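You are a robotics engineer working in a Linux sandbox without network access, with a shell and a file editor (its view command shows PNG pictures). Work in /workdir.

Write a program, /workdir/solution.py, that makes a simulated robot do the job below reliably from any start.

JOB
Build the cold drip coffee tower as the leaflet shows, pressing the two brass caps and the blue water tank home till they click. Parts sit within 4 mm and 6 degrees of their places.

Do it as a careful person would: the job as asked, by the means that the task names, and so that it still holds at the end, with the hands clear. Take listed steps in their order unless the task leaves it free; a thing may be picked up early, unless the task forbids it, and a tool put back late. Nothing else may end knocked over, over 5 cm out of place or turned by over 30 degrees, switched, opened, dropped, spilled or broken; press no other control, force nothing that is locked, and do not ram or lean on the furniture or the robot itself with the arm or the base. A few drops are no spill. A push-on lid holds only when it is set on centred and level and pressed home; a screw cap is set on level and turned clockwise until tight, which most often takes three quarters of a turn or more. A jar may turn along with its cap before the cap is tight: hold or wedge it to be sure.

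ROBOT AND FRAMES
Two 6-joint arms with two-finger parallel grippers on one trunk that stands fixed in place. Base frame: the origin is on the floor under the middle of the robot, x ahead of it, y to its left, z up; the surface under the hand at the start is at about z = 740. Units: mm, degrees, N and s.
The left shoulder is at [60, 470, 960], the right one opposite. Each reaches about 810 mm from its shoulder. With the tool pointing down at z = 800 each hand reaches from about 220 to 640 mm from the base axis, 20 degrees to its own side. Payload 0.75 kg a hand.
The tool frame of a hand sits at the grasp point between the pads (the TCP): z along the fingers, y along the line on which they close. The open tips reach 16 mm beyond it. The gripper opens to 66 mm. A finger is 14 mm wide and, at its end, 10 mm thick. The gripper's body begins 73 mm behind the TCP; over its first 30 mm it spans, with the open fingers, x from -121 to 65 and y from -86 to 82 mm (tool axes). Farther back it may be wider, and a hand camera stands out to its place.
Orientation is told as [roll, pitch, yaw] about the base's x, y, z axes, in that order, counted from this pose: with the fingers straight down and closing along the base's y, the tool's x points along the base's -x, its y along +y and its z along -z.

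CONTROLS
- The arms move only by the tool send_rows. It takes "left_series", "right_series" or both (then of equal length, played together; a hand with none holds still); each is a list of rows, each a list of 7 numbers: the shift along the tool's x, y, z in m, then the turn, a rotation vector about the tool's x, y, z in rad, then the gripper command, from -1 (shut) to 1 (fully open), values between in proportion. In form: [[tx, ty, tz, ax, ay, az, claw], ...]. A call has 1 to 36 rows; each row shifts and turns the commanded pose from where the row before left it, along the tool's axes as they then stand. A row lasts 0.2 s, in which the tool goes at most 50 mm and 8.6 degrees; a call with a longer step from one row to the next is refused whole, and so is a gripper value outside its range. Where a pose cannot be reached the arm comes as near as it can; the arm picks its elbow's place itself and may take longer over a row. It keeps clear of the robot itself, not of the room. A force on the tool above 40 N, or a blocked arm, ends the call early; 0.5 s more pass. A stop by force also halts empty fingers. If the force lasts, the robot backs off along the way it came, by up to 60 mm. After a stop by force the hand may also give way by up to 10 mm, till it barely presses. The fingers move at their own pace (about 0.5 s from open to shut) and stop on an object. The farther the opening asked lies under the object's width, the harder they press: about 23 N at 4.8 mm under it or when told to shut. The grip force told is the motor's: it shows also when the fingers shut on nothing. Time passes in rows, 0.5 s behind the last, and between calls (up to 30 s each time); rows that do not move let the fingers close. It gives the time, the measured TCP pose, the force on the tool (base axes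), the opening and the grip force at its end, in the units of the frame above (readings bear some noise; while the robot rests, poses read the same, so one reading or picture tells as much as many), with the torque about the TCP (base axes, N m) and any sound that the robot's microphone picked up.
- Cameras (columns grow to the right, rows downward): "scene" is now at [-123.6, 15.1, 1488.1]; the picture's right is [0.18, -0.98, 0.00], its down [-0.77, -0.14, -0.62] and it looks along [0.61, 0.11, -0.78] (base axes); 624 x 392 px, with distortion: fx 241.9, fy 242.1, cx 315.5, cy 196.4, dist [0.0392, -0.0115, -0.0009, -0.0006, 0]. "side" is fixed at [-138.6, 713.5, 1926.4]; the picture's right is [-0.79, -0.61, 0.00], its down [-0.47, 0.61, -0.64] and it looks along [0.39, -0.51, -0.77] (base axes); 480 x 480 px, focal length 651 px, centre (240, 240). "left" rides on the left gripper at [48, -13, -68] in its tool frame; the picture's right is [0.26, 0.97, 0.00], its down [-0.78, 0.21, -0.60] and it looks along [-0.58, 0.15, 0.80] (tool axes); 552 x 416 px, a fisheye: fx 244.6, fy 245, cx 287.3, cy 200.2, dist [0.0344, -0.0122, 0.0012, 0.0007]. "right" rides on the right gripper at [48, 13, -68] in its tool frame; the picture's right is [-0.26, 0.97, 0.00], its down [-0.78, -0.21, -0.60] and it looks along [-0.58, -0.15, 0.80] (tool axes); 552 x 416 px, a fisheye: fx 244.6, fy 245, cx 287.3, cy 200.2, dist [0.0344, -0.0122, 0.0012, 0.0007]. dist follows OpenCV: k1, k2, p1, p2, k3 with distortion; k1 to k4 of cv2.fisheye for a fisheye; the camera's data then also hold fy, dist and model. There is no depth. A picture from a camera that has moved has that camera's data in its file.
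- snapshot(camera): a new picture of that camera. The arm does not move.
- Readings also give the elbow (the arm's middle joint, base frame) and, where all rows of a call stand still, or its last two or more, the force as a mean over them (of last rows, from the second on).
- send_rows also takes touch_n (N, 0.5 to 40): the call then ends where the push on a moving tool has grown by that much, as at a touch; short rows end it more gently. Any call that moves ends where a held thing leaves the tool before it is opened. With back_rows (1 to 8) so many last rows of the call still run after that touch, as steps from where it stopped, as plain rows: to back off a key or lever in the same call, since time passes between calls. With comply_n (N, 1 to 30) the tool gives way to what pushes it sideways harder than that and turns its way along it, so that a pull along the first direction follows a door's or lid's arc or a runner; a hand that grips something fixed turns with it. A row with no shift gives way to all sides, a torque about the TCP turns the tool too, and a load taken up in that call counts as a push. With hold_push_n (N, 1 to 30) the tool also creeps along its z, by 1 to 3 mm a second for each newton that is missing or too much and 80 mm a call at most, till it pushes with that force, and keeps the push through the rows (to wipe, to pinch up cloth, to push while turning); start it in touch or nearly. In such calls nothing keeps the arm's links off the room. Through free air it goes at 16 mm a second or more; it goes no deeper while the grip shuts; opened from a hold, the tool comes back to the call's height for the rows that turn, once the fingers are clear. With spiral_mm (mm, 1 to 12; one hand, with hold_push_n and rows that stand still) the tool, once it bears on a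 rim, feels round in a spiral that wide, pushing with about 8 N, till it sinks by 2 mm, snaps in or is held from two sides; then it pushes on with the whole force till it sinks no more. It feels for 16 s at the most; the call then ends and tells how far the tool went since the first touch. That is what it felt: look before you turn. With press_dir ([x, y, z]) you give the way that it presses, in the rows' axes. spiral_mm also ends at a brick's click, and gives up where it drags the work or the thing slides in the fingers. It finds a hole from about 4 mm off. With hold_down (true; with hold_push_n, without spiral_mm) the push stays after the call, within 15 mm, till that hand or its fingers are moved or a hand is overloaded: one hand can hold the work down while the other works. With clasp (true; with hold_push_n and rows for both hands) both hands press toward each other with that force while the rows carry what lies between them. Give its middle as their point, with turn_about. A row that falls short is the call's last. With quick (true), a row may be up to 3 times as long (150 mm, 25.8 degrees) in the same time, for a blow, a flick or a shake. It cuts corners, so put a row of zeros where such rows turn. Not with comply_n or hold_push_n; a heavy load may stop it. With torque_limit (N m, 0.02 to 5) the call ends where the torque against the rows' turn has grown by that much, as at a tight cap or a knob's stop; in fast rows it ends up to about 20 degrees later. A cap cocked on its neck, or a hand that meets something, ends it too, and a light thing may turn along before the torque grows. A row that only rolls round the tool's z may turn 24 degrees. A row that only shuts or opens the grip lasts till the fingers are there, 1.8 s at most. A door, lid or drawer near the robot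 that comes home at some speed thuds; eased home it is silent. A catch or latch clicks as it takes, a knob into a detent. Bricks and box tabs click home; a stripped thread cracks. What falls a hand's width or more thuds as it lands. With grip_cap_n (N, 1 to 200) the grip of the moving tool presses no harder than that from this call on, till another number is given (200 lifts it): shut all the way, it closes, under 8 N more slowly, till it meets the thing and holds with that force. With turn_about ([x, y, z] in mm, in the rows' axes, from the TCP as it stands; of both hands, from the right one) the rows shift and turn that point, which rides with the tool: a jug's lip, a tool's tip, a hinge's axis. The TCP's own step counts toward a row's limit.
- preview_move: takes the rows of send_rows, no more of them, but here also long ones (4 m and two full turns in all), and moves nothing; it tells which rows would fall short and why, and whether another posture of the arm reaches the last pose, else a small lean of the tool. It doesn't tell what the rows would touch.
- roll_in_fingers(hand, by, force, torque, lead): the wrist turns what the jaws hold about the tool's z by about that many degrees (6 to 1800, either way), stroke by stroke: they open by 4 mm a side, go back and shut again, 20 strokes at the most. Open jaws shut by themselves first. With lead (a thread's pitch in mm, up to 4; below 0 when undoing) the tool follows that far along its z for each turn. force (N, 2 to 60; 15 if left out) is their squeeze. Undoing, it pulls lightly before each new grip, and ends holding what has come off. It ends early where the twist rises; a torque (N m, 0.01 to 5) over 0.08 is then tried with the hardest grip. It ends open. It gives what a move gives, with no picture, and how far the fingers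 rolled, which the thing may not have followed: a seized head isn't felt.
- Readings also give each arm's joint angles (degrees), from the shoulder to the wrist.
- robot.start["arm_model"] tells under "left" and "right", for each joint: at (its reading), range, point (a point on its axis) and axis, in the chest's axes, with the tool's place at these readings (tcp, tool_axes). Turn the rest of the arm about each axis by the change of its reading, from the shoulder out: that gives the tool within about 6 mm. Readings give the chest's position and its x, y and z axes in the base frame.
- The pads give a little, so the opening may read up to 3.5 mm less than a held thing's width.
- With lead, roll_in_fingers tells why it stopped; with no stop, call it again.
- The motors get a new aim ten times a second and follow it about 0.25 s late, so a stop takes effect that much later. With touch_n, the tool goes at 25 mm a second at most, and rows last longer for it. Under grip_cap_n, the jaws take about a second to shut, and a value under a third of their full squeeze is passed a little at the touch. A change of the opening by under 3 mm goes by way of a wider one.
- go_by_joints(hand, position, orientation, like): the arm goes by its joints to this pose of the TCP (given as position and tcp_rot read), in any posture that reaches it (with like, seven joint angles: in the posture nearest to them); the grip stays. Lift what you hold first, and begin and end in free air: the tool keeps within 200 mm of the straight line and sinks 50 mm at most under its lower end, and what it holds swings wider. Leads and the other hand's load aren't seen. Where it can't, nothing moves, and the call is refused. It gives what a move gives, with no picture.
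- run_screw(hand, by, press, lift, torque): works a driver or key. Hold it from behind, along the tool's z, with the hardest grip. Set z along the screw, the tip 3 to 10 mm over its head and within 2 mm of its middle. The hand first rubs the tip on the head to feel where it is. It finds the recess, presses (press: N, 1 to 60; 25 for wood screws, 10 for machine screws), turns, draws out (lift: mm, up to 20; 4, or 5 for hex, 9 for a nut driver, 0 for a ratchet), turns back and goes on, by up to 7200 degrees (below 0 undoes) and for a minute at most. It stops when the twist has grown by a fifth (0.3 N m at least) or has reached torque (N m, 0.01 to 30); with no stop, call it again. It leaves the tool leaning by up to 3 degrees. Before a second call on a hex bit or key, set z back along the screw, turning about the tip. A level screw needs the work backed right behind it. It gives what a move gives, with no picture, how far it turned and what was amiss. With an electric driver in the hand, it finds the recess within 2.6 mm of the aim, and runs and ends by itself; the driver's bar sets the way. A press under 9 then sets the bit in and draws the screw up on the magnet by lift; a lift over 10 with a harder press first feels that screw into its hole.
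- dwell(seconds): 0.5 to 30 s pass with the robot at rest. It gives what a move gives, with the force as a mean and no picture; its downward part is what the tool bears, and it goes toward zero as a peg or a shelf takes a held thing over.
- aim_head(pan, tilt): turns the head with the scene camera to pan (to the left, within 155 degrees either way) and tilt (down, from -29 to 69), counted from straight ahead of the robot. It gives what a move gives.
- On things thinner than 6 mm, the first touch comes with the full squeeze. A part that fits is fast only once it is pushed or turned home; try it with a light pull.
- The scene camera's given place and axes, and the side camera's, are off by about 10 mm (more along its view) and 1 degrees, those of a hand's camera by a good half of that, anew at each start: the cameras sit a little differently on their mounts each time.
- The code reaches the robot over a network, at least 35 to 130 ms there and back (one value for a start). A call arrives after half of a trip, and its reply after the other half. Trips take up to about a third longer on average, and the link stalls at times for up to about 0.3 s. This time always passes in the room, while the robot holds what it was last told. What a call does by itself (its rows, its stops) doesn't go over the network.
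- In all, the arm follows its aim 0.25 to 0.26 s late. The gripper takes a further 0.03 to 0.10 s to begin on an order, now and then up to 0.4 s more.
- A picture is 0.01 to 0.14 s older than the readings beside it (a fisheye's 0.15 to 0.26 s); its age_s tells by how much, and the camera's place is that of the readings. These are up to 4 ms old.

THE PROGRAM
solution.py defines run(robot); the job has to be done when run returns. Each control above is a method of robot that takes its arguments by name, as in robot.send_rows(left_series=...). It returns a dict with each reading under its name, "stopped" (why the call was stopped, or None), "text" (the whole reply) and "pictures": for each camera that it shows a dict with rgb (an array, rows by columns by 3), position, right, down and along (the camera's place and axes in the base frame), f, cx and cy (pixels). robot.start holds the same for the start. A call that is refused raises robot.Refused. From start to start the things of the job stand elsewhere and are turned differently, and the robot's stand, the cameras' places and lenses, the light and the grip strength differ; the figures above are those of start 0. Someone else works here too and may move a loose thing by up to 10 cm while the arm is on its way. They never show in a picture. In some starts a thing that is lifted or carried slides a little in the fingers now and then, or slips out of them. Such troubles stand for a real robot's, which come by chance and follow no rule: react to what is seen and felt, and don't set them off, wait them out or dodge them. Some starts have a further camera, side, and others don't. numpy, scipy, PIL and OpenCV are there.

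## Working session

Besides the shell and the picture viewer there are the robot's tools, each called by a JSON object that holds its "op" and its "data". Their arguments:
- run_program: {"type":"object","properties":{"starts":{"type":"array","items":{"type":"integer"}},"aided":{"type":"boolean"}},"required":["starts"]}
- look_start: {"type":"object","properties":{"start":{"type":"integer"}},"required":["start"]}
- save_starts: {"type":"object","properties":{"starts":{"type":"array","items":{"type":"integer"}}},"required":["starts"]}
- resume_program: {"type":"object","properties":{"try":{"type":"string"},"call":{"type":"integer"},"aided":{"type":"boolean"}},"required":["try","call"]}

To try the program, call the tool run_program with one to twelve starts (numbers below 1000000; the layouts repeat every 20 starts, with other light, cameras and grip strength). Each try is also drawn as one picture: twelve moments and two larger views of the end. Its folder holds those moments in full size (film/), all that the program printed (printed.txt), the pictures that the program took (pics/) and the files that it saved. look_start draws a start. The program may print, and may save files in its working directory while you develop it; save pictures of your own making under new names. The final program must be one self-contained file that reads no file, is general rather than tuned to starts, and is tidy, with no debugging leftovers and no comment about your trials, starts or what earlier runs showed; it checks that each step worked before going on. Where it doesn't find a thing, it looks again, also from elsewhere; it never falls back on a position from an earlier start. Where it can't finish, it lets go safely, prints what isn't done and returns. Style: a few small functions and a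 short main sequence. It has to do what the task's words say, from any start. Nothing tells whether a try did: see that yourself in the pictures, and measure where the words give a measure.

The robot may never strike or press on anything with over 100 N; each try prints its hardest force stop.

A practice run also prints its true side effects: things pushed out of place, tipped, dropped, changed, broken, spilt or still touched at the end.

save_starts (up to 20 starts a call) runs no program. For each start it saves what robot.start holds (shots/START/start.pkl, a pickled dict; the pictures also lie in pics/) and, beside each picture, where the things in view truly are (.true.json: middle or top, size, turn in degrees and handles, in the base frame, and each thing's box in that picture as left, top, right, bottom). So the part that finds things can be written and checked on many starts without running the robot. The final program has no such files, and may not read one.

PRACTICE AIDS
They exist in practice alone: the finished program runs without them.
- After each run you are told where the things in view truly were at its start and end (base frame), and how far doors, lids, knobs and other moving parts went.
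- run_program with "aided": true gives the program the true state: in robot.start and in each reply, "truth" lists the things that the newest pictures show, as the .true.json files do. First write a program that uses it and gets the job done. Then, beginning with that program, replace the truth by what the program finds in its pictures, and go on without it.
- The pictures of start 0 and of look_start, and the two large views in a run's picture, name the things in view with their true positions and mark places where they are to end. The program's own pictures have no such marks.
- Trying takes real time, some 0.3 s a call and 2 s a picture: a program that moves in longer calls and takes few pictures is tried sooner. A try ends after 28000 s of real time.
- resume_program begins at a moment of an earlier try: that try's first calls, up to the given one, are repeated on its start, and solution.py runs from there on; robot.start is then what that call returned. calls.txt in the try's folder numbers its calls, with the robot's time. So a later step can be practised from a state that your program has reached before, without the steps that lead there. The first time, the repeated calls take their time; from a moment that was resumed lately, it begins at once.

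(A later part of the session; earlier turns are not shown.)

```bash
cd /workdir; cat src/00_head.py src/05_belief.py src/10_arm.py
```

```text
"""Builds the cold drip coffee tower with two camera-guided arms.

Lengths are in mm and angles in radians, unless a name says degrees. Poses are 4 x 4 matrices.
"""
import re
from contextlib import suppress
from dataclasses import dataclass
from functools import cache, cached_property, lru_cache
from itertools import product

import cv2
import numpy as np
from numpy.linalg import norm
from scipy.spatial import ConvexHull
from scipy.spatial.transform import Rotation

DEG = np.pi / 180
TABLE = 740.0
UP = np.array([0.0, 0.0, 1.0])
RANDOM = np.random.default_rng(0)


class Trouble(Exception):
    """A step did not work."""


# ---------------------------------------------------------------- poses

def still(shape):
    return np.zeros(shape + (4, 4)) + np.eye(4)


def turn(axis, angle):
    """Pose(s) turned about the x, y or z axis (0, 1, 2)."""
    pose, i, j = still(np.shape(angle)), (axis + 1) % 3, (axis + 2) % 3
    pose[..., i, i] = pose[..., j, j] = np.cos(angle)
    pose[..., j, i] = np.sin(angle)
    pose[..., i, j] = -pose[..., j, i]
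    return pose


def shift(x, y, z):
    """Shifted pose(s)."""
    pose = still(np.broadcast(x, y, z).shape)
    pose[..., 0, 3], pose[..., 1, 3], pose[..., 2, 3] = x, y, z
    return pose


def twist(step):
    """The pose for a shift and a rotation vector."""
    pose = shift(*step[:3])
    pose[:3, :3] = cv2.Rodrigues(np.array(step[3:6], float))[0]
    return pose


def untwist(pose):
    return np.r_[pose[:3, 3], Rotation.from_matrix(pose[:3, :3]).as_rotvec()]


def adjoint(pose):
    """Carries a small twist from a pose's own axes to its parent's."""
    axes = pose[:3, :3]
    return np.block([[axes, np.cross(pose[:3, 3], axes.T).T], [np.zeros((3, 3)), axes]])


def inverse(pose):
    return np.linalg.inv(pose)


def apply(pose, points):
    """One point, or rows of points, moved by pose(s)."""
    if np.ndim(points) == 1:
        return pose[..., :3, :3] @ points + pose[..., :3, 3]
    return (pose[..., :3, :3] @ np.swapaxes(points, -1, -2) + pose[..., :3, 3:]).swapaxes(-1, -2)


def yaw_of(pose):
    return np.arctan2(pose[1, 0], pose[0, 0])


def lean_of(pose):
    return np.arccos(np.clip(pose[2, 2], -1, 1))


def spread(mm, degrees):
    """Standard deviations of a twist, each given as one number or three."""
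    return np.r_[np.broadcast_to(mm, 3), np.broadcast_to(degrees, 3) * DEG]


TOOL_DOWN = turn(1, np.pi)
SMALL_TWISTS = np.array([twist(step) for step in 1e-4 * np.eye(7, 6)])


# ---------------------------------------------------------------- what is known, and how well

class Belief:
    """A Kalman filter over the errors of all poses and of the arms' calibration, six numbers for each."""

    def __init__(self, room=44):
        self.nudges, self.cov = [], np.zeros((6 * room, 6 * room))

    def add(self, nudge, deviations):
        """Takes on six numbers; nudge(step) corrects them."""
        slot = slice(6 * len(self.nudges), 6 * len(self.nudges) + 6)
        self.nudges.append(nudge)
        self.fade(slot, 0, np.diag(deviations))
        return slot

    def fade(self, slot, keep, doubt):
        """Keeps a share of what is known of these numbers, and adds fresh doubt (a covariance's root)."""
        self.cov[slot] *= keep
        self.cov[:, slot] *= keep
        self.cov[slot, slot] += doubt @ doubt.T

    def fuse(self, slopes, information, pull):
        """Takes in a measurement of slopes @ errors, in information form."""
        cross = self.cov @ slopes.T
        gain = cross @ inverse(np.eye(6) + information @ slopes @ cross)
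        self.cov -= gain @ information @ cross.T
        self.cov = (self.cov + self.cov.T) / 2
        for nudge, step in zip(self.nudges, (gain @ pull).reshape(-1, 6)):
            nudge(step)


class Node:
    """An uncertain pose, told from its parent's (or from the base frame)."""

    def __init__(self, belief, parent=None, local=np.eye(4), deviations=np.zeros(6)):
        self.belief, self.parent, self.local = belief, parent, local
        self.slot = belief.add(self.nudge, deviations)

    def nudge(self, step):
        self.local = self.local @ twist(step)

    def pose(self):
        return self.parent.pose() @ self.local if self.parent else self.local

    def slopes(self):
        """This pose's twist, in the base frame, for each of the belief's numbers."""
        slopes = self.parent.slopes() if self.parent else np.zeros((6, len(self.belief.cov)))
        slopes[:, self.slot] += adjoint(self.pose())
        return slopes

    def put(self, parent, pose):
        """Starts afresh at a pose in the base frame, riding on parent."""
        self.parent, self.local = parent, inverse(parent.pose()) @ pose if parent else pose
        self.belief.fade(self.slot, 0, np.zeros((6, 6)))

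    def loosen(self, deviations, about=None):
        """Adds doubt, told in the axes of a pose (if none: in level axes at the thing's own place)."""
        pose = self.pose()
        about = shift(*pose[:3, 3]) if about is None else about
        self.belief.fade(self.slot, 1, adjoint(inverse(pose) @ about) * deviations)
# ---------------------------------------------------------------- arms

UPPER_ARM, UPPER_BEND, FOREARM, HAND = np.hypot(300, 60), np.arctan2(60, 300), 300.0, 199.75
LOWEST = np.array([-170, -98, 22, -172, 4, -172]) * DEG
HIGHEST = np.array([170, 70, 172, 172, 122, 172]) * DEG
OPEN = 66.0
BACKLASH = np.array([0.17, 0.12, 0.17, 0.0, 0.10, 0.18]) * DEG
FRICTION = np.array([0.17, 1.15, 0.35, 0.25, 0.3, 0.25]) * DEG
DROOP = np.array([0.0, 0.28, 0.13, 0.3, 0.3, 0.0]) * DEG  # of the motors, for each 100 mm of lever
RUN_UP = np.array([0.5, 0.6, 0.7, 1.0, 1.0, 1.0]) * DEG
STIFFNESS = np.array([60, 110, 150, 10, 37, 10])  # N m for a radian
SHOULDER = np.arange(6) == 1
COARSENESS = np.array([700, 1e5, 1e5, 45, 45, 30])  # how badly each joint serves for small sideways moves
WANDER = spread(1.5, 0.25)  # what the calibration leaves unexplained


class Link:
    """Calls the robot's controls, passes the readings on to the arms and keeps the sounds that the replies tell of."""

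    def __init__(self, robot):
        self.robot, self.start, self.arms, self.sounds = robot, robot.start, [], []

    def call(self, control, **arguments):
        try:
            reply = getattr(self.robot, control)(**arguments)
        except self.robot.Refused as refusal:
            raise Trouble(f"a move was refused: {refusal}") from None
        self.sounds += re.findall(r"snap|pop", " ".join(re.findall(r"heard:.*", reply["text"])))
        for arm in self.arms:
            arm.note(reply)
        return reply

    def clicked(self, heard):
        """Whether, after so many sounds, something has clicked home and not popped off again."""
        return self.sounds[heard:][-1:] == ["snap"]

    def picture(self, camera):
        return Picture(self.robot.snapshot(camera=camera)["pictures"][camera])


class Arm:
    """One arm: its geometry, where it truly is, and moves that allow for its joints' friction and play."""

    def __init__(self, link, name, belief):
        self.link, self.name, self.belief = link, name, belief
        side = 1 if name == "right" else -1
        self.signs = np.array([side, 1, 1, side, 1, side])
        self.shoulder = np.add(link.start["chest position"], link.start["arm_model"][name]["point"][1])
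        self.offset = np.zeros(6)       # true joint angles less their readings
        self.sag = np.zeros(6)          # how the links bend, for each 100 mm of lever
        self.ways = np.ones(6)          # which way each joint moved last
        self.trim = np.zeros((2, 6))    # learnt part of the command's lead, going down and going up
        self.offset_slot = belief.add(self.offset.__iadd__, np.array([2.2, 1.5, 1.5, 3.5, 2.2, 3.5]) * DEG)
        self.sag_slot = belief.add(self.sag.__iadd__, np.array([0, 0.15, 0.15, 0.2, 0.2, 0]) * DEG)
        self.hand = Node(belief, self, deviations=WANDER)
        self.grip, self.read = OPEN, np.zeros(6)
        self.note(link.start)
        self.command, self.anchored = self.read.copy(), False
        view = link.start["pictures"][name]
        self.picture, camera = Picture(view), shift(*view["position"])
        camera[:3, :3] = Rotation.from_matrix(np.c_[view["right"], view["down"], view["along"]]).as_matrix()
        self.camera = Node(belief, self.hand, inverse(self.tool(self.read)) @ camera, spread(4, 0.7))

    def frames(self, q):
        """Poses of the shoulder, elbow, wrist and tool for joint angles (..., 6)."""
        q = np.moveaxis(np.asarray(q), -1, 0)
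        shoulder = shift(*self.shoulder) @ turn(2, q[0]) @ turn(1, q[1])
        elbow = shoulder @ shift(60, 0, 300) @ turn(1, q[2] - np.pi / 2)
        wrist = elbow @ shift(FOREARM, 0, 0) @ turn(0, q[3]) @ turn(1, q[4])
        return shoulder, elbow, wrist, wrist @ turn(0, q[5]) @ shift(HAND, 0, 0) @ turn(1, np.pi / 2)

    def tool(self, q):
        return self.frames(q)[3]

    def jacobian(self, q):
        """Tool motion, in the tool's own axes, for each joint."""
        step = inverse(self.tool(q)) @ self.tool(q + 1e-5 * np.eye(6))
        return np.c_[step[:, :3, 3], step[:, 2, 1], step[:, 0, 2], step[:, 1, 0]].T / 1e-5

    def solve(self, hand):
        """True joint angles for hand pose(s), elbow up and wrist bent down; NaN where out of reach."""
        tool = hand @ inverse(self.hand.local)
        to = tool[..., :3, 3] - HAND * tool[..., :3, 2] - self.shoulder
        span = norm(to, axis=-1)
        with np.errstate(invalid="ignore"):
            bend = np.arccos((span ** 2 - UPPER_ARM ** 2 - FOREARM ** 2) / (2 * UPPER_ARM * FOREARM))
        lean = np.arccos(to[..., 2] / span) - np.arctan2(FOREARM * np.sin(bend), UPPER_ARM + FOREARM * np.cos(bend))
        waist = np.arctan2(to[..., 1], to[..., 0])
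        w = turn(1, np.pi / 2 - lean - bend) @ turn(2, -waist) @ tool @ turn(1, -np.pi / 2)
        roll, spin = np.arctan2(w[..., 1, 0], -w[..., 2, 0]), np.arctan2(w[..., 0, 1], w[..., 0, 2])
        pitch = np.arccos(np.clip(w[..., 0, 0], -1, 1))
        q = np.stack([waist, lean - UPPER_BEND, bend + UPPER_BEND, roll, pitch, spin], -1)
        return np.where(((q - self.offset > LOWEST) & (q - self.offset < HIGHEST)).all(-1, keepdims=True), q, np.nan)

    def levers(self, q):
        """The lever of the hand's weight about each joint, in units of 100 mm."""
        heights = (self.tool(q + 1e-5 * np.eye(7, 6)) @ [0, 0, -110, 1])[:, 2]
        return (heights[:6] - heights[6]) / 1e-3

    def bend(self, q):
        """True joint angles less their readings, play aside."""
        return self.offset - self.sag * self.levers(q)

    @property
    def q(self):
        return self.read + self.bend(self.read) - self.ways * BACKLASH

    def pose(self):
        return self.tool(self.q)

    def jaws(self):
        return [(fingers(self.opening), self.hand.pose())]

    def body(self):
        """The shapes of the hand, the forearm and the upper arm, with their poses."""
        shoulder, elbow, _, _ = self.frames(self.q)
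        return [(fingers(self.opening) + PALM, self.hand.pose()), (TUBE, elbow @ turn(1, np.pi / 2)), (TUBE, shoulder @ turn(1, UPPER_BEND))]

    def slopes(self):
        slopes = np.zeros((6, len(self.belief.cov)))
        slopes[:, self.offset_slot] = adjoint(self.pose()) @ self.jacobian(self.q)
        slopes[:, self.sag_slot] = -slopes[:, self.offset_slot] * self.levers(self.read)
        return slopes

    def note(self, reply):
        """Takes in the readings of a reply."""
        name = self.name
        q = np.radians(reply[name + "_joint angles"])[[0, 1, 3, 4, 5, 6]] * self.signs
        told = shift(*reply[name + "_position"])
        told[:3, :3] = Rotation.from_euler("xyz", reply[name + "_tcp_rot"], degrees=True).as_matrix()
        weight = np.array([1 / 200] * 3 + [1] * 3)
        jacobian, miss = self.jacobian(q) * weight[:, None], untwist(inverse(self.tool(q)) @ told @ TOOL_DOWN) * weight
        q = q + np.linalg.solve(jacobian.T @ jacobian + np.eye(6), jacobian.T @ miss)
        moved = norm(q - self.read) / DEG
        keep = np.exp(-(moved / 60) ** 2 - min(moved, 3) / 150)
        self.hand.local = twist(keep * untwist(self.hand.local))
        self.belief.fade(self.hand.slot, keep, np.diag(np.sqrt(1 - keep ** 2) * WANDER))
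        self.read, self.opening, self.force = q, reply[name + "_opening"], np.array(reply[name + "_force"])

    def reading(self, q, ways):
        """What the joints read when they have come to these true angles, moving those ways."""
        return q - self.bend(q - self.offset) + ways * BACKLASH

    def aim(self, q, ways):
        """The command that brings the joints to these true angles, moving those ways."""
        read = self.reading(q, ways)
        return read + DROOP * self.levers(read) + ways * FRICTION + (1 - ways) / 2 * self.trim[0] + (1 + ways) / 2 * self.trim[1]

    def anchor(self):
        """Gives the motors a known aim close to where they stand. That may be refused near the other arm."""
        self.command, self.anchored = np.clip(self.read + DROOP * self.levers(self.read), LOWEST, HIGHEST), False
        pose, like = self.tool(self.command), np.degrees(self.command * self.signs)
        with suppress(Trouble):
            self.link.call("go_by_joints", hand=self.name, position=pose[:3, 3].tolist(), like=np.insert(like, 2, 0).tolist(),
                           orientation=Rotation.from_matrix((pose @ TOOL_DOWN)[:3, :3]).as_euler("xyz", degrees=True).tolist())
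            self.anchored = True

    def send(self, commands):
        """Plays commanded joint angles as rows."""
        rows = []
        for command in commands:
            poses = self.tool(np.linspace(self.command, command, 11))
            steps = np.array([untwist(step) for step in inverse(poses[:-1]) @ poses[1:]])
            count = int(max(norm(steps[:, :3], axis=1).max() / 4.2, norm(steps[:, 3:], axis=1).max() / (0.75 * DEG))) + 1
            poses = self.tool(np.linspace(self.command, command, count + 1))
            rows += [[*(untwist(inverse(a) @ b) * [1e-3, 1e-3, 1e-3, 1, 1, 1]), 2 * self.grip / OPEN - 1]
                     for a, b in zip(poses, poses[1:])]
            self.command = command
        for first in range(0, len(rows), 36):
            reply = self.link.call("send_rows", **{self.name + "_series": rows[first:first + 36]})
            if reply["stopped"] or "out of reach" in reply["text"]:
                self.anchor()
                raise Trouble(reply["stopped"] or "the hand fell short")

    def follow(self, path, joints=True):
        """Moves some joints through true angles, one a row, leading each by its friction."""
        here, commands = self.q, []
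        for q in path:
            moving = np.abs(q - here) > 0.04 * DEG
            ways = np.where(moving, np.sign(q - here), self.ways)
            if (ways != self.ways)[1:3].any():
                commands.append(self.aim(here, 0.9 * ways + 0.1 * self.ways))
            here, self.ways = np.where(moving, q, here), ways
            commands.append(self.aim(here, ways))
        self.send(np.where(joints, commands, self.command))

    def swing(self, angle):
        """Turns the shoulder alone, so that the hand keeps to its arc however the joint sticks and slips."""
        angles = np.linspace(0, angle, int(abs(angle) / (0.3 * DEG)) + 2)[1:]
        self.follow(self.q + np.outer(angles, SHOULDER), SHOULDER)

    def nudge(self, points, moves):
        """Moves points that ride on the hand a little sideways, mainly by the wrist."""
        moved = apply(self.tool(self.q + 1e-5 * np.eye(7, 6)) @ inverse(self.pose()), points)[..., :2].reshape(7, -1)
        slopes = (moved[:6] - moved[6]).T / 1e-5
        step = np.linalg.solve(slopes.T @ slopes + np.diag(COARSENESS ** 2), slopes.T @ moves[:, :2].ravel())
        joints = np.abs(step * slopes).max(0) > 0.22
        self.arrive(self.q + step * joints, self.ways, [], joints)
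        self.relax(joints)

    def line(self, goal, step):
        """Joint angles along the straight line from the hand to a pose."""
        start = self.hand.pose()
        whole = untwist(inverse(start) @ goal)
        count = int(max(norm(whole[:3]), 100 * norm(whole[3:])) / step) + 1
        path = self.solve(np.array([start @ twist(whole * (k + 1) / count) for k in range(count)]))
        if np.isnan(path).any():
            raise Trouble("the way is out of reach")
        return path

    def poise(self, pose, onward, path=()):
        """Comes to a pose with every joint already moving the way that it must go on."""
        q, further = self.solve(pose), self.solve(onward)
        if np.isnan(q + further).any():
            raise Trouble("the place is out of reach")
        self.arrive(q, np.where(np.abs(further - q) > 0.15 * DEG, np.sign(further - q), self.ways), path)

    def arrive(self, q, ways, path, joints=True):
        """Ends a path at these true angles, after a short run-up those ways."""
        back = q - ways * RUN_UP * joints
        self.follow([*path, back, back, (back + q) / 2, q, q], joints)
        self.learn(q, joints)

    def learn(self, q, joints=True):
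        """Corrects the commands' lead by what the joints have missed these true angles."""
        miss = np.clip(self.reading(q, self.ways) - self.read, -DEG / 2, DEG / 2)
        self.trim[(self.ways > 0).astype(int), np.arange(6)] += 0.5 * miss * joints

    def lift(self, kind):
        self.follow(self.line(raised(kind, self.hand.pose()), 6))

    def relax(self, joints=True):
        """Takes the strain off some joints, and with it any push off the hand. Their friction then holds them."""
        self.send([np.where(joints, self.read + DROOP * self.levers(self.read), self.command)])

    def set_grip(self, opening):
        self.grip = opening
        self.send([self.command])

    def lean_on(self, force, rows=4):
        """Commands that raise the push at the hand, by a force in the base frame, without moving it aside."""
        torques = self.jacobian(self.q)[:3].T @ self.pose()[:3, :3].T @ force / 1000
        return list(np.linspace(self.command, self.command + torques / STIFFNESS, rows + 1)[1:])
```

```bash
cd /workdir; cat src/50_job.py
```

```text
# ---------------------------------------------------------------- building the tower

# The leaflet's order: the part, its foot's height above the table, what it rests on, and how far along the base.
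STEPS = [(BEAKER, 20, BASE, 0), (DARK_POST, 20, BASE, 72), (DARK_POST, 20, BASE, -72), (DARK_SHELF, 112, DARK_POST, 0),
         (FUNNEL, 103, DARK_SHELF, 0), (FILTER, 126, FUNNEL, 0), (DISH, 156, FUNNEL, 0),
         (PALE_POST, 121, DARK_POST, 72), (PALE_POST, 121, DARK_POST, -72), (PALE_SHELF, 201, PALE_POST, 0),
         (CAP, 210, PALE_POST, 72), (CAP, 210, PALE_POST, -72), (NOZZLE, 191, PALE_SHELF, 0), (TANK, 215, NOZZLE, 0),
         (LID, 280, TANK, 0)]


class Site:
    """A part's place in the tower, on one support or across two, as they are now believed to stand."""

    def __init__(self, bench, kind, height, under, along):
        self.height, self.along, self.drop = height, along, 21 if kind is FILTER else 0
        self.supports = [thing for thing in bench.things if thing.kind is under and thing.placed
                         and along * (inverse(bench.base.pose()) @ thing.pose())[0, 3] > -100]

    def points(self):
        return np.array([apply(thing.pose(), [0 if thing.kind.round else self.along, 0, TABLE + self.height - thing.pose()[2, 3]])
                         for thing in self.supports])

    def pose(self):
        points = self.points()
        return shift(*np.mean(points, 0)) @ turn(2, np.arctan2(*(points[-1] - points[0])[1::-1]))


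def around(bench, thing):
    """What the hand must keep clear of while it handles a thing; it may reach into the funnel with the filter."""
    return bench.obstacles(thing, *[other for other in bench.things if thing.kind is FILTER and other.kind is FUNNEL and other.placed])


def has_hold(arm, kind):
    return arm.grip == 0 and abs(arm.opening + 1 - kind.width) < 3.5


def come_over(bench, thing, carry):
    """Lines the open hand up above a thing, and returns the pose for gripping it."""
    arm, planned = carry.arm, thing.pose() @ carry.grip
    for _ in range(5):
        thing.waver(1)
        thing.lost = not bench.look(arm, thing).good
        grasp = thing.pose() @ carry.grip
        if thing.lost or norm((grasp - planned)[:3, 3]) > 12:
            raise Trouble("it is not where it was")
        miss = untwist(inverse(arm.hand.pose()) @ raised(thing.kind, grasp))
        if abs(miss[1]) < 1 and norm(miss[:3]) < 2.5 and norm(miss[3:]) < 1.2 * DEG:
            break
        arm.poise(raised(thing.kind, grasp), grasp)
    return grasp


def grip(bench, thing, carry):
    arm, kind = carry.arm, thing.kind
    bench.park(bench.other(arm))
    arm.grip, grasp = room_for(kind), thing.pose() @ carry.grip
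    bench.travel(arm, raised(kind, grasp), grasp)
    for leeway in (4, 4.5, 5):
        path = arm.line(come_over(bench, thing, carry), 6)
        arm.follow(path)
        arm.learn(path[-1])
        bench.look(arm, thing)
        grasp = thing.pose() @ carry.grip
        if norm((grasp - arm.hand.pose())[:3, 3]) < leeway:
            break
        arm.lift(kind)
        arm.poise(raised(kind, grasp), grasp)
    else:
        raise Trouble("the hand did not come down on it")
    arm.set_grip(0)
    if not has_hold(arm, kind):
        raise Trouble("the fingers did not get hold of it")
    thing.grasp(arm)


def take(bench, thing, carry):
    grip(bench, thing, carry)
    carry.arm.lift(thing.kind)
    bench.look(carry.arm, thing)


def press_home(arm, heard):
    """Presses a little harder each time, till a new click or till the thing must be home."""
    for _ in range(9):
        if arm.link.clicked(heard) or arm.force[2] > 22 or norm(arm.force) > 30:
            return
        arm.send(arm.lean_on(-2.5 * UP))


class Setting:
    """Sets a held thing into a site or on a spot, lets go of it and checks that it sits there."""

    def __init__(self, bench, thing, goal):
        self.bench, self.thing, self.kind, self.goal = bench, thing, thing.kind, goal
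        self.arm = next(arm for arm in bench.arms if thing.parent is arm.hand)
        self.watcher, self.snaps = bench.other(self.arm), self.kind in (CAP, TANK) and goal.supports
        self.spin, self.aside, self.lead, self.heard = np.eye(4), np.eye(4), 0, len(bench.link.sounds)
        costs = visit_costs(self.arm, self.kind, self.place() @ spins(self.kind) @ inverse(thing.local), around(bench, thing))
        if not np.isfinite(costs.min()):
            raise Trouble("the hand has no room there")
        self.spin = spins(self.kind)[costs.argmin()]
        self.pivot = shift(*self.arm.shoulder) @ turn(2, self.arm.solve(self.place() @ inverse(thing.local))[0])
        self.lever, _, level = (inverse(self.pivot) @ self.place())[:3, 3]
        self.swings = abs(level) < 35  # level with the shoulder, that joint alone moves the thing straight up and down

    def place(self):
        """Where the thing is aimed at. A shelf whose posts stand too near or too far apart favours its leading end."""
        spare = norm(np.diff(self.goal.points(), axis=0)) - 144 if self.lead else 0
        return shift(0, 0, self.goal.drop) @ self.goal.pose() @ self.spin @ self.aside @ shift(self.lead * spare / 2, 0, 0)

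    def rise(self, height):
        """The move that takes the thing from its place to a height on its way in."""
        plumb = self.kind.entry / 2 if self.swings else height
        return self.pivot @ turn(1, (plumb - height) / self.lever) @ inverse(self.pivot) @ shift(0, 0, plumb)

    def hand(self, height):
        return self.rise(height) @ self.place() @ inverse(self.thing.local)

    def off(self):
        """The thing's height above its place, and how it lies off its way in."""
        height = (self.thing.pose() - self.place())[2, 3]
        return shift(0, 0, height) @ inverse(self.rise(height) @ self.place()) @ self.thing.pose()

    def glance(self, slack=0.4):
        if not has_hold(self.arm, self.kind):
            raise Trouble("it has slipped out")
        self.thing.waver(slack)
        self.bench.look(self.arm, self.thing)

    def sight(self):
        self.glance()
        self.bench.look(self.watcher, self.thing)

    def change_view(self):
        """Takes the other hand's camera round to look across the last line of sight."""
        with suppress(Trouble):
            self.bench.watch(self.watcher, self.thing, [shift(0, 0, height) @ self.place() for height in (0, self.kind.entry + 10)],
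                             130, [self.eye], [(PALM, self.hand(0)), (PALM, raised(self.kind, self.hand(0)))])
        self.eye = self.watcher.camera.pose()[:3, 3]
        self.sight()

    def unsettle(self):
        """Allows for a touch that has moved the supports and the hand."""
        self.arm.hand.loosen(spread(0.7, 0.1))
        for support in self.goal.supports:
            if support is not self.bench.base:
                support.shake(0.4, 0.1)

    def holes(self):
        return np.outer([1, -1], [0 if self.kind.round else 72, 0, 0])

    def ends(self):
        """How far the thing's two ends are from their places."""
        return apply(self.off(), self.holes()) - self.holes()

    def misfit(self):
        """By how much the thing would miss the mouth of its place, if it went straight down."""
        return norm(self.ends()[:, :2], axis=1).max() + max(lean_of(self.off()) / DEG - 1, 0)

    def clicked(self):
        return self.bench.link.clicked(self.heard)

    def line_up(self):
        hover = self.kind.entry + (9 if self.swings else 5)
        for _ in range(4):
            for _ in range(3):
                if self.misfit() < (1.8 if self.swings else 0.7) and abs(self.off()[2, 3] - hover) < 4:
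                    break
                self.arm.poise(self.hand(hover), shift(0, 0, -hover) @ self.hand(hover))
                if self.swings:
                    self.arm.relax()
            if self.swings:
                self.refine()
            self.sight()
            if self.misfit() < (0.6 if self.lead else 0.9):
                return

    def refine(self):
        for _ in range(6):
            if norm(self.ends()[:, :2], axis=1).max() < (0.45 if self.lead else 0.6):
                return
            self.arm.nudge(apply(self.thing.pose(), self.holes()), -self.ends() @ self.place()[:3, :3].T)

    def lower(self, height):
        fall = self.off()[2, 3] - height
        if self.swings:
            self.arm.swing(fall / self.lever)
        else:
            self.arm.follow(self.arm.line(shift(0, 0, -fall) @ self.arm.hand.pose(), 2.5))

    def enter(self):
        """Tries the thing gently in the mouth of its place."""
        self.lower(max(self.kind.entry - 8, 5 if self.snaps else -2))
        self.glance()
        return self.ends()[:, 2].max() < self.kind.entry - 3

    def seat(self):
        self.lower(-3)
        if self.snaps:
            press_home(self.arm, self.heard)
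        self.glance(1.5 if self.lead else 0.8)
        return self.ends()[:, 2].max() < (4 if self.goal.supports else 8) or self.clicked()

    def work_in(self):
        """Where only one end of a shelf has passed its post's ledge, eases the other, lines it up and lowers it again."""
        for _ in range(2):
            if not self.lead or self.ends()[:, 2].min() > 5:
                return False
            self.lead = np.sign(self.ends()[:, 2] @ [1, -1])
            self.lower(self.off()[2, 3] + 4)
            self.arm.relax()
            self.unsettle()
            self.sight()
            self.refine()
            if self.seat():
                return True
        return False

    def insert(self):
        """Lines the thing up and lowers it. Where it catches on a rim, lifts it out and tries a little to one side."""
        for attempt in range(12):
            aside = 0.3 * np.sqrt(max(attempt - 1, 0)) * np.exp(2.4j * attempt)
            self.aside = shift(aside.real, aside.imag, 0)
            self.lead = 0.7 * (-1) ** attempt if self.kind is PALE_SHELF and self.goal.supports else 0
            self.line_up()
            if self.enter() and (self.seat() or self.work_in()):
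                return
            self.lower(self.kind.entry + 15)
            self.unsettle()
            self.change_view()
        raise Trouble("it does not go in")

    def let_go(self):
        bench, arm, thing = self.bench, self.arm, self.thing
        arm.relax()
        arm.set_grip(self.kind.width + 5 if self.kind is FILTER else room_for(self.kind))
        thing.rest(bench.base if self.goal.supports else None, shift(0, 0, -self.goal.drop - self.off()[2, 3]) @ thing.pose(), 1.5, 0.9)
        arm.lift(self.kind)

    def check(self):
        bench, thing = self.bench, self.thing
        fits = [bench.look(arm, thing) for arm in (self.arm, self.watcher)]
        thing.lost = not (self.clicked() or any(fit.good for fit in fits))
        if thing.lost:
            raise Trouble("it did not stay there")
        if self.goal.supports:
            if not self.clicked() and (self.misfit() > 7 or abs(self.off()[2, 3] + self.goal.drop) > 3 + 0.3 * self.kind.entry):
                raise Trouble("it does not sit right")
            thing.rest(bench.base, self.goal.pose() @ self.spin, 0.7, 0.2)
            thing.placed = True

    def run(self):
        self.unsettle()
        self.bench.travel(self.arm, self.hand(self.kind.entry + 25), self.hand(0))
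        self.thing.waver(1)
        self.eye = self.arm.camera.pose()[:3, 3]
        for _ in range(1 if self.kind.round or not self.goal.supports else 2):
            self.change_view()
        self.insert()
        self.let_go()
        self.check()


def put_aside(bench, thing):
    spots = free_spots(bench.arms, thing.kind, bench.table, bench.obstacles(thing))
    for drop, spot in product((0, 5, 15), spots + [Spot(thing.origin)] * int(lean_of(thing.origin) < 5 * DEG)):
        try:
            setting = Setting(bench, thing, Spot(spot.place, drop))
        except Trouble:
            continue
        return setting.run()
    raise Trouble("there is nowhere to put it down")


def recover(bench, thing, arm):
    """After a mishap: gets the hand clear and empty."""
    for _ in range(4):
        try:
            if not (thing.parent is arm.hand and has_hold(arm, thing.kind)):
                arm.set_grip(max(room_for(thing.kind), arm.grip))
                if thing.parent is arm.hand:
                    thing.put(None, shift(*thing.pose()[:2, 3], TABLE))
                    thing.lost = True
            with suppress(Trouble):
                arm.lift(thing.kind)
            if thing.parent is arm.hand:
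                bench.look(arm, thing)
                bench.park(bench.other(arm))
                put_aside(bench, thing)
            return
        except Trouble as mishap:
            print(f"{thing.kind.name}: {mishap}")
    raise Trouble(f"the {thing.kind.name} could not be put down")


def bring(bench, things, plan):
    """Carries one of some like things as plan(thing) says, starting over after each mishap. Returns the thing."""
    for _ in range(7):
        for thing in things:
            if thing.lost:
                bench.search(thing)
        thing, carry = min(((thing, plan(thing)) for thing in things), key=lambda pair: pair[1].cost)
        if not carry.arm:
            break
        try:
            take(bench, thing, carry)
            Setting(bench, thing, carry.goal).run()
            return thing
        except Trouble as mishap:
            print(f"{thing.kind.name}: {mishap}")
            recover(bench, thing, carry.arm)
    raise Trouble(f"the {things[0].kind.name} could not be brought to its place")


def fit_part(bench, kind, site):
    def plan(thing):
        direct = plan_carry(bench.arms, kind, thing.pose(), site, around(bench, thing))
        if direct.cost < 14:
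            return direct
        relay = plan_relay(bench.arms, kind, thing.pose(), site, bench.table, around(bench, thing))
        relay.cost += 10
        return min(direct, relay, key=lambda carry: carry.cost)

    things = [thing for thing in bench.things if thing.kind is kind and not thing.placed]
    for _ in range(4):
        things = [bring(bench, things, plan)]
        if things[0].placed:
            return
    raise Trouble(f"the {kind.name} could not be brought to its place")


def press_again(bench, thing):
    """Grips a part where it sits in the tower, and presses it home."""
    pose = thing.pose()
    carry = plan_carry(bench.arms, thing.kind, pose, Spot(pose), around(bench, thing))
    if not carry.arm:
        raise Trouble("it is out of reach")
    try:
        grip(bench, thing, carry)
        press_home(carry.arm, len(bench.link.sounds))
    finally:
        carry.arm.relax()
        carry.arm.set_grip(room_for(thing.kind))
        thing.rest(bench.base, pose, 0.7, 0.2)
        carry.arm.lift(thing.kind)


def count_clicks(bench):
    """Where a click is missing, or a part was heard to pop off, presses all that must click once more."""
    things, sounds = [thing for thing in bench.things if thing.placed and thing.kind in (CAP, TANK)], bench.link.sounds
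    if sounds.count("snap") - sounds.count("pop") >= len(things):
        return
    for thing in things:
        try:
            press_again(bench, thing)
        except Trouble as mishap:
            print(f"A {thing.kind.name} may not be home: {mishap}.")
    sounds[:] = ["snap"] * len(things)


def make_room(bench):
    """Moves aside each part that the tower will have put out of the hands' reach by the time it is needed."""
    def cost(thing, obstacles):
        holds, costs = grips(thing.kind, apply(thing.pose(), [0, 0, thing.kind.pinch])[2] - TABLE)
        return min((costs + carry_costs(arm, thing.kind, thing.pose(), holds, obstacles)[0]).min() for arm in bench.arms)

    for thing in bench.things:
        before = [k for k, step in enumerate(STEPS) if step[0] is thing.kind and k > 3]
        if not before:
            continue
        now = bench.obstacles(thing)
        later = now + [(kind.shape, bench.base.pose() @ shift(along, 0, height)) for kind, height, _, along in STEPS[:before[-1]]]
        if cost(thing, later) > max(cost(thing, now) + 4, 12):
            bring(bench, [thing], lambda thing: min(
                (plan_carry(bench.arms, thing.kind, thing.pose(), spot, bench.obstacles(thing))
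                 for spot in free_spots(bench.arms, thing.kind, bench.table, later)), key=lambda carry: carry.cost, default=Carry(np.inf)))


def leave(bench):
    """Puts down whatever is still held, and takes both hands clear."""
    for arm in bench.arms:
        for thing in bench.held(arm):
            with suppress(Trouble):
                recover(bench, thing, arm)
    for arm in bench.arms * 2:
        with suppress(Trouble):
            bench.park(arm)


def run(robot):
    bench, steps = Bench(robot), list(STEPS)
    try:
        bench.survey()
        make_room(bench)
        while steps:
            fit_part(bench, steps[0][0], Site(bench, *steps[0]))
            steps.pop(0)
            count_clicks(bench)
    except Trouble as trouble:
        print(f"Not done: {', '.join(step[0].name for step in steps)} ({trouble}).")
    leave(bench)
```

```bash
cd /workdir; cat src/30_plan.py src/40_bench.py
```

```text
# ---------------------------------------------------------------- planning

def gaps(points, obstacles, most=40):
    """How far each set of points (sets, points, 3) stays from the table, the robot's platform, the walls and the obstacles."""
    x, y, z = np.ascontiguousarray(np.moveaxis(points, -1, 0), np.float32)
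    mounts = np.maximum(np.sqrt((x - 60) ** 2 + (abs(y) - 470) ** 2) - 90, z - 1020)
    gap = np.minimum(np.minimum(mounts, np.maximum(x - 172, z - 840)).min(1), most)
    low, high = (np.array([end(values, 1) for values in (x, y, z)]).T for end in (np.min, np.max))
    gap = np.min([gap, low[:, 2] - TABLE, 890 - high[:, 0], 610 - high[:, 1], 610 + low[:, 1]], 0)
    for shape, pose in obstacles:
        corners = np.float32(apply(pose, shape.corners))
        least, greatest = corners.min(0) - most, corners.max(0) + most
        near = np.flatnonzero(((low < greatest) & (high > least)).all(1) & (gap > -5))
        sets, which = np.nonzero(np.all([(values[near] > a) & (values[near] < b) for values, a, b in zip((x, y, z), least, greatest)], 0))
        if len(sets):
            own = apply(np.float32(inverse(pose)), points[near[sets], which])
            np.minimum.at(gap, near[sets], np.min([hull.heights(own).max(0) for hull in shape.hulls], 0).astype(gap.dtype))
    return gap


def hand_points(opening):
    return HAND_SKIN + np.outer(HAND_SPREAD * opening, [0, 1, 0])


def room_for(kind):
    """The opening that passes round a thing."""
    return min(kind.width + 22, OPEN)


def strain(q):
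    """How awkward joint angles are: outstretched, near a limit or the wrist's singular point, or twisted."""
    spare = np.minimum((q - LOWEST) / DEG - [4, 4, 3, 4, 3, 4], (HIGHEST - q) / DEG - [4, 0.8, 4, 4, 4, 4])
    near = np.maximum(1 - spare / [16, 10, 24, 16, 16, 16], 0)
    cost = 5 * (near ** 2).sum(-1) + (q[..., 3] / (90 * DEG)) ** 2 + (q[..., 5] / (150 * DEG)) ** 2
    return np.where((spare > 0).all(-1), cost, np.inf)


def grips(kind, headroom):
    """The ways to hold a kind so high above the table, as hand poses in its own axes, and a cost for each."""
    tilts = np.arange(-kind.tilts[1], kind.tilts[1] + 1, 3 if kind.round else 7)
    tilts, leans = np.array(list(product(tilts, [0] if kind.round else [-16, -8, 0, 8, 16]))).T
    depths = min(kind.depth, headroom - 2.5) + kind.width / 2 * np.abs(np.sin(leans * DEG))
    poses = shift(0, 0, kind.pinch) @ turn(0, leans * DEG) @ turn(1, -tilts * DEG) @ TOOL_DOWN @ shift(-2, 0, depths - 16)
    return poses, ((tilts - 15) / 40) ** 2 + (leans / 10) ** 2


def spins(kind):
    return turn(2, np.arange(0, 360, 10 if kind.round else 180) * DEG)


def raised(kind, hand):
    """The hand lifted till its open fingers are clear of the thing, or the held thing is clear of its place."""
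    return shift(0, 0, max(min(kind.height - kind.pinch, 20) + kind.depth, kind.entry) + 18) @ hand


def visit_costs(arm, kind, hands, obstacles):
    """What it costs to take or leave a thing with the hand at each pose: infinite where it can't be done."""
    stations = np.stack([hands, raised(kind, hands)], -3)
    q = arm.solve(stations)
    costs = strain(q - arm.offset).mean(-1) + (np.ptp(q[..., 3], axis=-1) / (20 * DEG)) ** 2
    costs = np.where(np.isnan(costs), np.inf, costs)
    able = np.isfinite(costs)
    if able.any():
        poses, points = np.float32(stations[able].reshape(-1, 4, 4)), np.float32(hand_points(room_for(kind)))
        tips, rest = (gaps(apply(poses, points[some]), obstacles, 20) for some in (points[:, 2] > -20, points[:, 2] <= -20))
        forearm = gaps(apply(np.float32(arm.frames(q[able].reshape(-1, 6))[1]), np.float32(FOREARM_SKIN)), obstacles, 26)
        gap = np.min([tips + 4, rest, forearm - 6], 0).reshape(-1, 2).min(1)
        costs[able] += np.where(gap > 4, (np.maximum(20 - gap, 0) / 7) ** 2, np.inf)
    return costs


@dataclass
class Spot:
    """A place on the bare table."""
    place: np.ndarray
    drop: float = 0
    supports: tuple = ()

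    def pose(self):
        return self.place


@dataclass
class Carry:
    """A way to take a thing somewhere: the arm, its hand's pose in the thing's axes, and the thing's goal."""
    cost: float
    arm: Arm = None
    grip: np.ndarray = None
    goal: Spot = None


def carry_costs(arm, kind, pose, holds, obstacles):
    """The least cost of each hold at a pose of the thing, and the turn about its axis that gives it."""
    hands = pose @ spins(kind) @ holds[:, None]
    costs = visit_costs(arm, kind, hands, obstacles)
    if lean_of(pose) > 20 * DEG:
        costs += (hands[..., 2, 1] / 0.1) ** 2
    return costs.min(1), spins(kind)[costs.argmin(1)]


def plan_carry(arms, kind, start, goal, obstacles):
    """The cheapest way for one of the arms to carry a thing from a pose to a goal."""
    end, best = shift(0, 0, goal.drop) @ goal.pose(), Carry(np.inf)
    holds, costs = grips(kind, min(apply(pose, [0, 0, kind.pinch])[2] for pose in (start, end)) - TABLE)
    for arm in arms:
        taking, spin = carry_costs(arm, kind, start, holds, obstacles)
        able = np.flatnonzero(costs + taking < best.cost)
        if len(able):
            total = (costs + taking)[able] + carry_costs(arm, kind, end, holds[able], obstacles)[0]
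            if total.min() < best.cost:
                best = Carry(total.min(), arm, (spin @ holds)[able[total.argmin()]], goal)
    return best


def free_spots(arms, kind, table, obstacles):
    """A few spots on the table with room for a kind, those that both arms reach best first."""
    places, radius = np.array(list(product(range(300, 600, 15), range(-330, 331, 15), [TABLE + 100])), float), 55 if kind.round else 100
    ring = [(r * np.cos(a), r * np.sin(a), z) for r, a, z in product(np.linspace(10, radius, 4), np.arange(16) * np.pi / 8, (6, 28))]
    free = gaps(places[:, None] + ring, [(shape, shift(0, 0, 100) @ pose) for shape, pose in obstacles])
    far = np.max([norm(places[:, :2] - arm.shoulder[:2], axis=1) for arm in arms], 0)
    merit, spots = np.where((free > 0) & within(table, places, radius), np.minimum(free, 25) * 3 - far, -np.inf), []
    while len(spots) < 5 and np.isfinite(merit.max()):
        place = places[merit.argmax()]
        merit[norm(places - place, axis=1) < 70] = -np.inf
        spots += [Spot(shift(place[0], place[1], TABLE) @ turn(2, yaw * DEG)) for yaw in ([0] if kind.round else [0, 45, 90, 135])]
    return spots


def plan_relay(arms, kind, start, goal, table, obstacles):
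    """The first of two carries that take a thing to its goal by way of a free spot on the table."""
    best = Carry(np.inf)
    for spot in free_spots(arms, kind, table, obstacles):
        first = plan_carry(arms, kind, start, spot, obstacles)
        if first.cost < best.cost:
            first.cost += plan_carry(arms, kind, spot.pose(), goal, obstacles).cost
            best = min(best, first, key=lambda carry: carry.cost)
    return best


def unseen(arm, hand, points, screens):
    """The share of the points that the camera would not see, with the hand at a pose."""
    camera = hand @ arm.camera.local
    covered = [hidden(apply(inverse(pose), points), apply(inverse(pose), camera[:3, 3]), shape, grow)
               for shape, pose, grow in [(fingers(OPEN), hand, 2)] + [(*screen, 0) for screen in screens]]
    return np.any([~arm.picture.shows(arm.picture.project(apply(inverse(camera), points))), *covered], 0).mean()


def plan_view(arm, points, span, obstacles, screens, eyes):
    """A pose of the hand from which its camera sees the points from about a span away, and from another side than eyes."""
    middle = points.mean(0)
    turns, dips, spans, aims = np.array(list(product(np.arange(-180, 180, 12), (0, 10, 20, 35, 50, 65), (130, 160, 200, 250, 320, 400), (68, 80, 92)))).T
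    hands = (shift(*middle) @ turn(2, turns * DEG) @ turn(1, dips * DEG) @ shift(-spans, 0, 0) @ turn(1, -aims * DEG) @ TOOL_DOWN
             @ shift(*-arm.camera.local[:3, 3]))
    costs = strain(arm.solve(hands) - arm.offset) + np.abs(spans - span) / 30 + ((dips - 10) / 30) ** 2 + (aims - 68) / 50
    for eye in eyes:
        costs += 6 * np.cos(turns * DEG - np.arctan2(*(middle - eye)[1::-1])) ** 2
    able, best = np.flatnonzero(np.isfinite(costs)), (np.inf, None)
    gap = gaps(body_points(arm, arm.solve(hands[able]), np.zeros((0, 3))), obstacles)
    costs[able] += np.where(gap > 18, (40 - gap) / 5, np.inf)
    for k in np.argsort(costs):
        if costs[k] < best[0]:
            best = min(best, (costs[k] + 15 * unseen(arm, hands[k], points, screens), hands[k]), key=lambda pair: pair[0])
    if best[1] is None:
        raise Trouble("there is no place to look from")
    return best[1]


def body_points(arm, path, load):
    """Points on the hand, its load and the forearm, for each set of joint angles."""
    _, elbow, _, tool = arm.frames(path)
    return np.float32(np.concatenate([apply(tool, np.vstack([hand_points(arm.grip), load])), apply(elbow, FOREARM_SKIN)], 1))


def paced(arm, stops, step):
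    """Joint angles through the stops, so that the hand goes about a step at a time, and gently at the ends."""
    fine = np.vstack([np.linspace(a, b, 20) for a, b in zip(stops, stops[1:])])
    lengths = np.maximum(norm(np.diff(arm.tool(fine)[:, :3, 3], axis=0), axis=1), 280 * np.abs(np.diff(fine, axis=0)).max(1))
    along = np.r_[0, np.cumsum(lengths)]
    share = np.linspace(0, 1, int(1.3 * along[-1] / step) + 3)[1:]
    share -= 0.45 * np.sin(2 * np.pi * share) / (2 * np.pi)
    return np.array([np.interp(share * along[-1], along, angles) for angles in fine.T]).T


def plan_route(arm, goal, load, obstacles):
    """Joint angles that bring the hand and its load to a pose, well clear of everything."""
    ends = np.array([arm.hand.pose(), goal])
    first, last = arm.q, arm.solve(goal)
    if np.isnan(last).any():
        raise Trouble("the place is out of reach")
    least = min(gaps(body_points(arm, np.array([first, last]), load), obstacles).min() - 3, 10)
    best = (np.inf, None)
    for attempt in range(200):
        inward = (arm.shoulder - ends[:, :3, 3]) * [1, 1, 0]
        moves = (RANDOM.uniform(0, 1, (2, 1)) * UP + RANDOM.uniform(-0.1, 0.7, (2, 1)) * inward / norm(inward, axis=1, keepdims=True)
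                 + RANDOM.normal(0, 0.1, (2, 3))) * min(30 * attempt, 250)
        stops = np.array([first, *arm.solve(shift(*moves.T) @ ends), last]) if attempt else np.array([first, last])
        stops = stops[~np.isnan(stops).any(1)]
        path = paced(arm, stops, 20)
        gap = gaps(body_points(arm, path, load), obstacles)
        crowding = np.sum((np.maximum(35 - gap, 0) / 10) ** 2)
        if gap.min() > least and len(path) / 3 + crowding < best[0]:
            best = (len(path) / 3 + crowding, stops)
        if best[1] is not None and (attempt > 25 or gap.min() > 35):
            return paced(arm, best[1], 32)
    raise Trouble("there is no clear way")
# ---------------------------------------------------------------- the robot and what it knows

# Poses of the left hand that show its half of the table (x, y, z, tilt and turn in degrees); the right hand mirrors them.
LOOKOUTS = np.array([(430, 60, 970, 0, -45), (300, 130, 970, -15, -35), (320, 130, 950, 45, -60), (450, 250, 970, -10, -25),
                     (540, 90, 970, 25, -35), (560, 300, 980, 15, -15), (480, 440, 970, 5, 0), (320, 400, 970, -15, -10)])


class Thing(Node):
    def __init__(self, belief, kind):
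        super().__init__(belief)
        self.kind, self.placed, self.lost, self.origin = kind, False, False, None

    def lay(self, pose):
        """Takes the thing to lie loose at about this pose."""
        self.put(None, pose)
        self.waver(2.5)
        self.lost = False

    def leeway(self, mm):
        """The root of a covariance for the ways the thing can move: between the fingertips, in the tower or on the table."""
        pose, spin = self.pose(), 0 if self.kind.round else 0.4
        if self.parent and not isinstance(self.parent, Thing):
            about, moves = self.parent.pose() @ shift(2, 0, 16 - self.kind.depth), spread((1, 0.25, 1), (0.3, 1.2, 0.3))
        elif self.parent or lean_of(pose) > 3 * DEG or pose[2, 3] > TABLE + 18:
            about, moves = pose @ shift(*self.kind.middle), spread(1, (1.2, 1.2, spin))
        else:
            about, moves = shift(*pose[:3, 3]), spread((1, 1, 0.1), (0.05, 0.05, spin))
        return adjoint(inverse(pose) @ about) * moves * mm

    def waver(self, mm):
        self.belief.fade(self.slot, 1, self.leeway(mm))

    def grasp(self, arm):
        """The fingers have shut on the thing, which centres it between them."""
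        self.origin = self.pose()
        self.put(arm.hand, self.origin)
        self.local = shift(0, -apply(self.local, [0, 0, self.kind.pinch])[1], 0) @ self.local
        self.waver(1.5)

    def rest(self, parent, pose, mm, degrees):
        """Takes the thing to stand within about so far of a pose, in the tower or (with no parent) on the table."""
        self.put(parent, pose)
        self.shake(mm, degrees)

    def shake(self, mm, degrees):
        self.loosen(spread((mm, mm, 0.5 * mm), (degrees, degrees, 0 if self.kind.round else 0.4 * mm)))


class Bench:
    def __init__(self, robot):
        self.link, self.belief, self.things, self.base = Link(robot), Belief(), [], None
        self.arms = self.link.arms = [Arm(self.link, name, self.belief) for name in ("left", "right")]
        self.table = SPOTS[0, 0, :2], SPOTS[-1, -1, :2]
        for arm in self.arms:
            self.measure(arm, arm.hand, fingers(arm.opening), [], reach=20)

    def other(self, arm):
        return self.arms[arm is self.arms[0]]

    def held(self, arm):
        return [thing for thing in self.things if thing.parent is arm.hand]

    def obstacles(self, *without):
        return [(thing.kind.shape, thing.pose()) for thing in self.things if thing not in without and not thing.lost]

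    def screens(self, thing):
        """The things that may hide a thing."""
        return self.obstacles(thing, *(other for other in self.things if other.kind.clear))

    def measure(self, arm, node, shape, screens, leeway=None, guess=None, reach=15):
        """Seeks a shape in the arm's last picture, where it is expected or else within a leeway, and corrects the belief."""
        pose, back = node.pose(), inverse(arm.camera.pose())
        slopes = adjoint(inverse(pose)) @ (node.slopes() - arm.camera.slopes())
        cov, screens = slopes @ self.belief.cov @ slopes.T, [(screen, back @ place) for screen, place in screens]
        fit = track(arm.picture, shape, back @ pose, cov, screens, None if guess is None else back @ guess, reach)
        if leeway is not None and fit.support < 0.8:
            wide = track(arm.picture, shape, back @ pose, cov + leeway @ leeway.T, screens, reach=50)
            if wide.support > max(fit.support + 0.1, 0.48) and wide.evidence > 1.2 * fit.evidence + 5:
                self.belief.fade(node.slot, 1, leeway)
                fit = wide
        if fit.good:
            self.belief.fuse(slopes, fit.information, fit.pull)
        return fit

    def look(self, arm, focus=None):
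        """Takes a picture and measures all things near the camera. Returns the fit of the focus, which may have moved."""
        arm.picture, fits, others = self.link.picture(arm.name), {}, arm.jaws() + self.other(arm).body()
        for thing in sorted(self.things, key=lambda thing: thing is focus):
            to = (inverse(arm.camera.pose()) @ thing.pose())[:3, 3]
            if norm(to) < 450 and to[2] > 0 and not thing.lost and thing.kind not in FIXTURES:
                leeway = thing.leeway(8) if thing is focus and thing.parent in (None, arm.hand) else None
                fits[thing] = self.measure(arm, thing, thing.kind.shape, others + self.screens(thing), leeway)
        return fits.get(focus, Fit())

    def travel(self, arm, pose, onward=None):
        if not arm.anchored:
            arm.anchor()
        held = self.held(arm)
        load = np.vstack([np.zeros((0, 3))] + [apply(t.local, hull.skin(10)) for t in held for hull in t.kind.shape.hulls])
        path = plan_route(arm, pose, load, self.obstacles(*held) + self.other(arm).body())
        if onward is None:
            arm.follow(path)
        else:
            arm.poise(pose, onward, path[:-1])

    def park(self, arm):
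        home = shift(*arm.shoulder) @ shift(260, 0, 90) @ TOOL_DOWN
        if norm((home - arm.hand.pose())[:3, 3]) > 40:
            self.travel(arm, home)

    def watch(self, arm, thing, poses, span, eyes, busy=()):
        """Brings the arm's camera to where it would see the thing at some poses, clear of the busy shapes."""
        points = np.vstack([apply(pose, hull.skin(20)) for pose in poses for hull in thing.kind.shape.hulls])
        arm.grip, obstacles = OPEN, self.obstacles() + self.other(arm).body() + list(busy)
        self.travel(arm, plan_view(arm, points, span, obstacles, self.other(arm).body() + self.screens(thing), eyes))

    def tour(self, arm, scatter):
        """Takes the arm round those of its lookouts that it can get to, and yields after a look from each."""
        side, arm.grip = 1 if arm.name == "left" else -1, OPEN
        self.park(self.other(arm))
        for x, y, z, tilt, yaw in LOOKOUTS + scatter * RANDOM.uniform(-1, 1, LOOKOUTS.shape) * [40, 40, 0, 10, 25]:
            with suppress(Trouble):
                self.travel(arm, shift(x, side * y, z) @ turn(2, side * yaw * DEG) @ turn(1, -tilt * DEG) @ TOOL_DOWN)
                self.look(arm)
                yield

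    def view(self, arm):
        return View(arm.picture, arm.camera.pose(), arm.jaws() + self.other(arm).body() + self.obstacles())

    def calibrate(self, arm):
        """Finds the tower's base with an arm whose errors are not yet known."""
        base = self.base
        base.lost = True
        for scatter in (0, 1, 1):
            for _ in self.tour(arm, scatter):
                view = View(arm.picture, arm.camera.pose(), arm.jaws())
                rough = view.back @ find(BASE, [view], self.table, [])[0]
                jaws = [(shape, view.back @ pose) for shape, pose in arm.jaws()]
                fit = track(arm.picture, BASE.shape, rough, np.diag(spread(10, 4) ** 2), jaws, reach=20)
                if fit.support < 0.7 or fit.count < 200:
                    continue
                pose = arm.camera.pose() @ fit.pose
                if arm is self.arms[0]:
                    base.put(None, shift(*pose[:2, 3], TABLE) @ turn(2, yaw_of(pose)))
                    base.loosen(spread((30, 30, 0.2), (0.05, 0.05, 8)))
                guess = max(pose @ spins(BASE), key=lambda pose: pose[:3, 0] @ base.pose()[:3, 0])
                base.lost = not self.measure(arm, base, BASE.shape, arm.jaws(), guess=guess, reach=3).good
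                if not base.lost:
                    return
        raise Trouble("the base is nowhere to be seen")

    def survey(self):
        """Calibrates both arms on the base and finds all the other things."""
        self.base, shots = Thing(self.belief, BASE), []
        self.base.placed, self.things = True, [self.base]
        for arm in self.arms:
            self.calibrate(arm)
            shots += [(self.view(arm), self.base.pose()) for _ in self.tour(arm, 0)]
        for view, base in shots:
            view.back = view.back @ base @ inverse(self.base.pose())
        views, doubtful = [view for view, _ in shots], []
        self.table = table_top(views)
        for kind in PARTS:
            pose, edges = find(kind, views, self.table, self.obstacles())
            thing = Thing(self.belief, kind)
            thing.lay(pose)
            self.things.append(thing)
            thing.lost = edges < kind.faint
            if edges < 1.3 * kind.faint or lean_of(pose) > 0:
                doubtful.append(thing)
            for view in views if not thing.lost else ():
                view.cover(kind.shape, pose)
        for thing in doubtful:
            if thing.kind not in FIXTURES:
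                self.search(thing)

    def close_views(self, thing, span):
        """Views, from several sides, of where a thing is thought to be."""
        views, eyes = [], []
        near, far = sorted(self.arms, key=lambda arm: norm(arm.shoulder - thing.pose()[:3, 3]))
        for arm in (near, near, far):
            with suppress(Trouble):
                self.park(self.other(arm))
                self.watch(arm, thing, [thing.pose()], span, eyes)
                self.look(arm)
                views.append(self.view(arm))
                eyes.append(arm.camera.pose()[:3, 3])
        return views

    def search(self, thing):
        """Finds a thing anew: near where it was, else all over the table, and makes sure of it from close by."""
        kind, thing.lost, views, toured = thing.kind, True, [], False
        for _ in range(5):
            before = apply(thing.pose(), kind.middle)
            views = views[-19:] + self.close_views(thing, 250)
            pose, edges = find(kind, views, self.table, self.obstacles())
            if edges < kind.faint:
                views += [self.view(arm) for arm in self.arms for _ in self.tour(arm, toured)]
                toured, (pose, edges) = True, find(kind, views, self.table, self.obstacles())
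            elif norm(apply(pose, kind.middle) - before) < 50:
                return thing.lay(pose)
            thing.put(None, pose)
        raise Trouble(f"the {kind.name} is nowhere to be seen")
```

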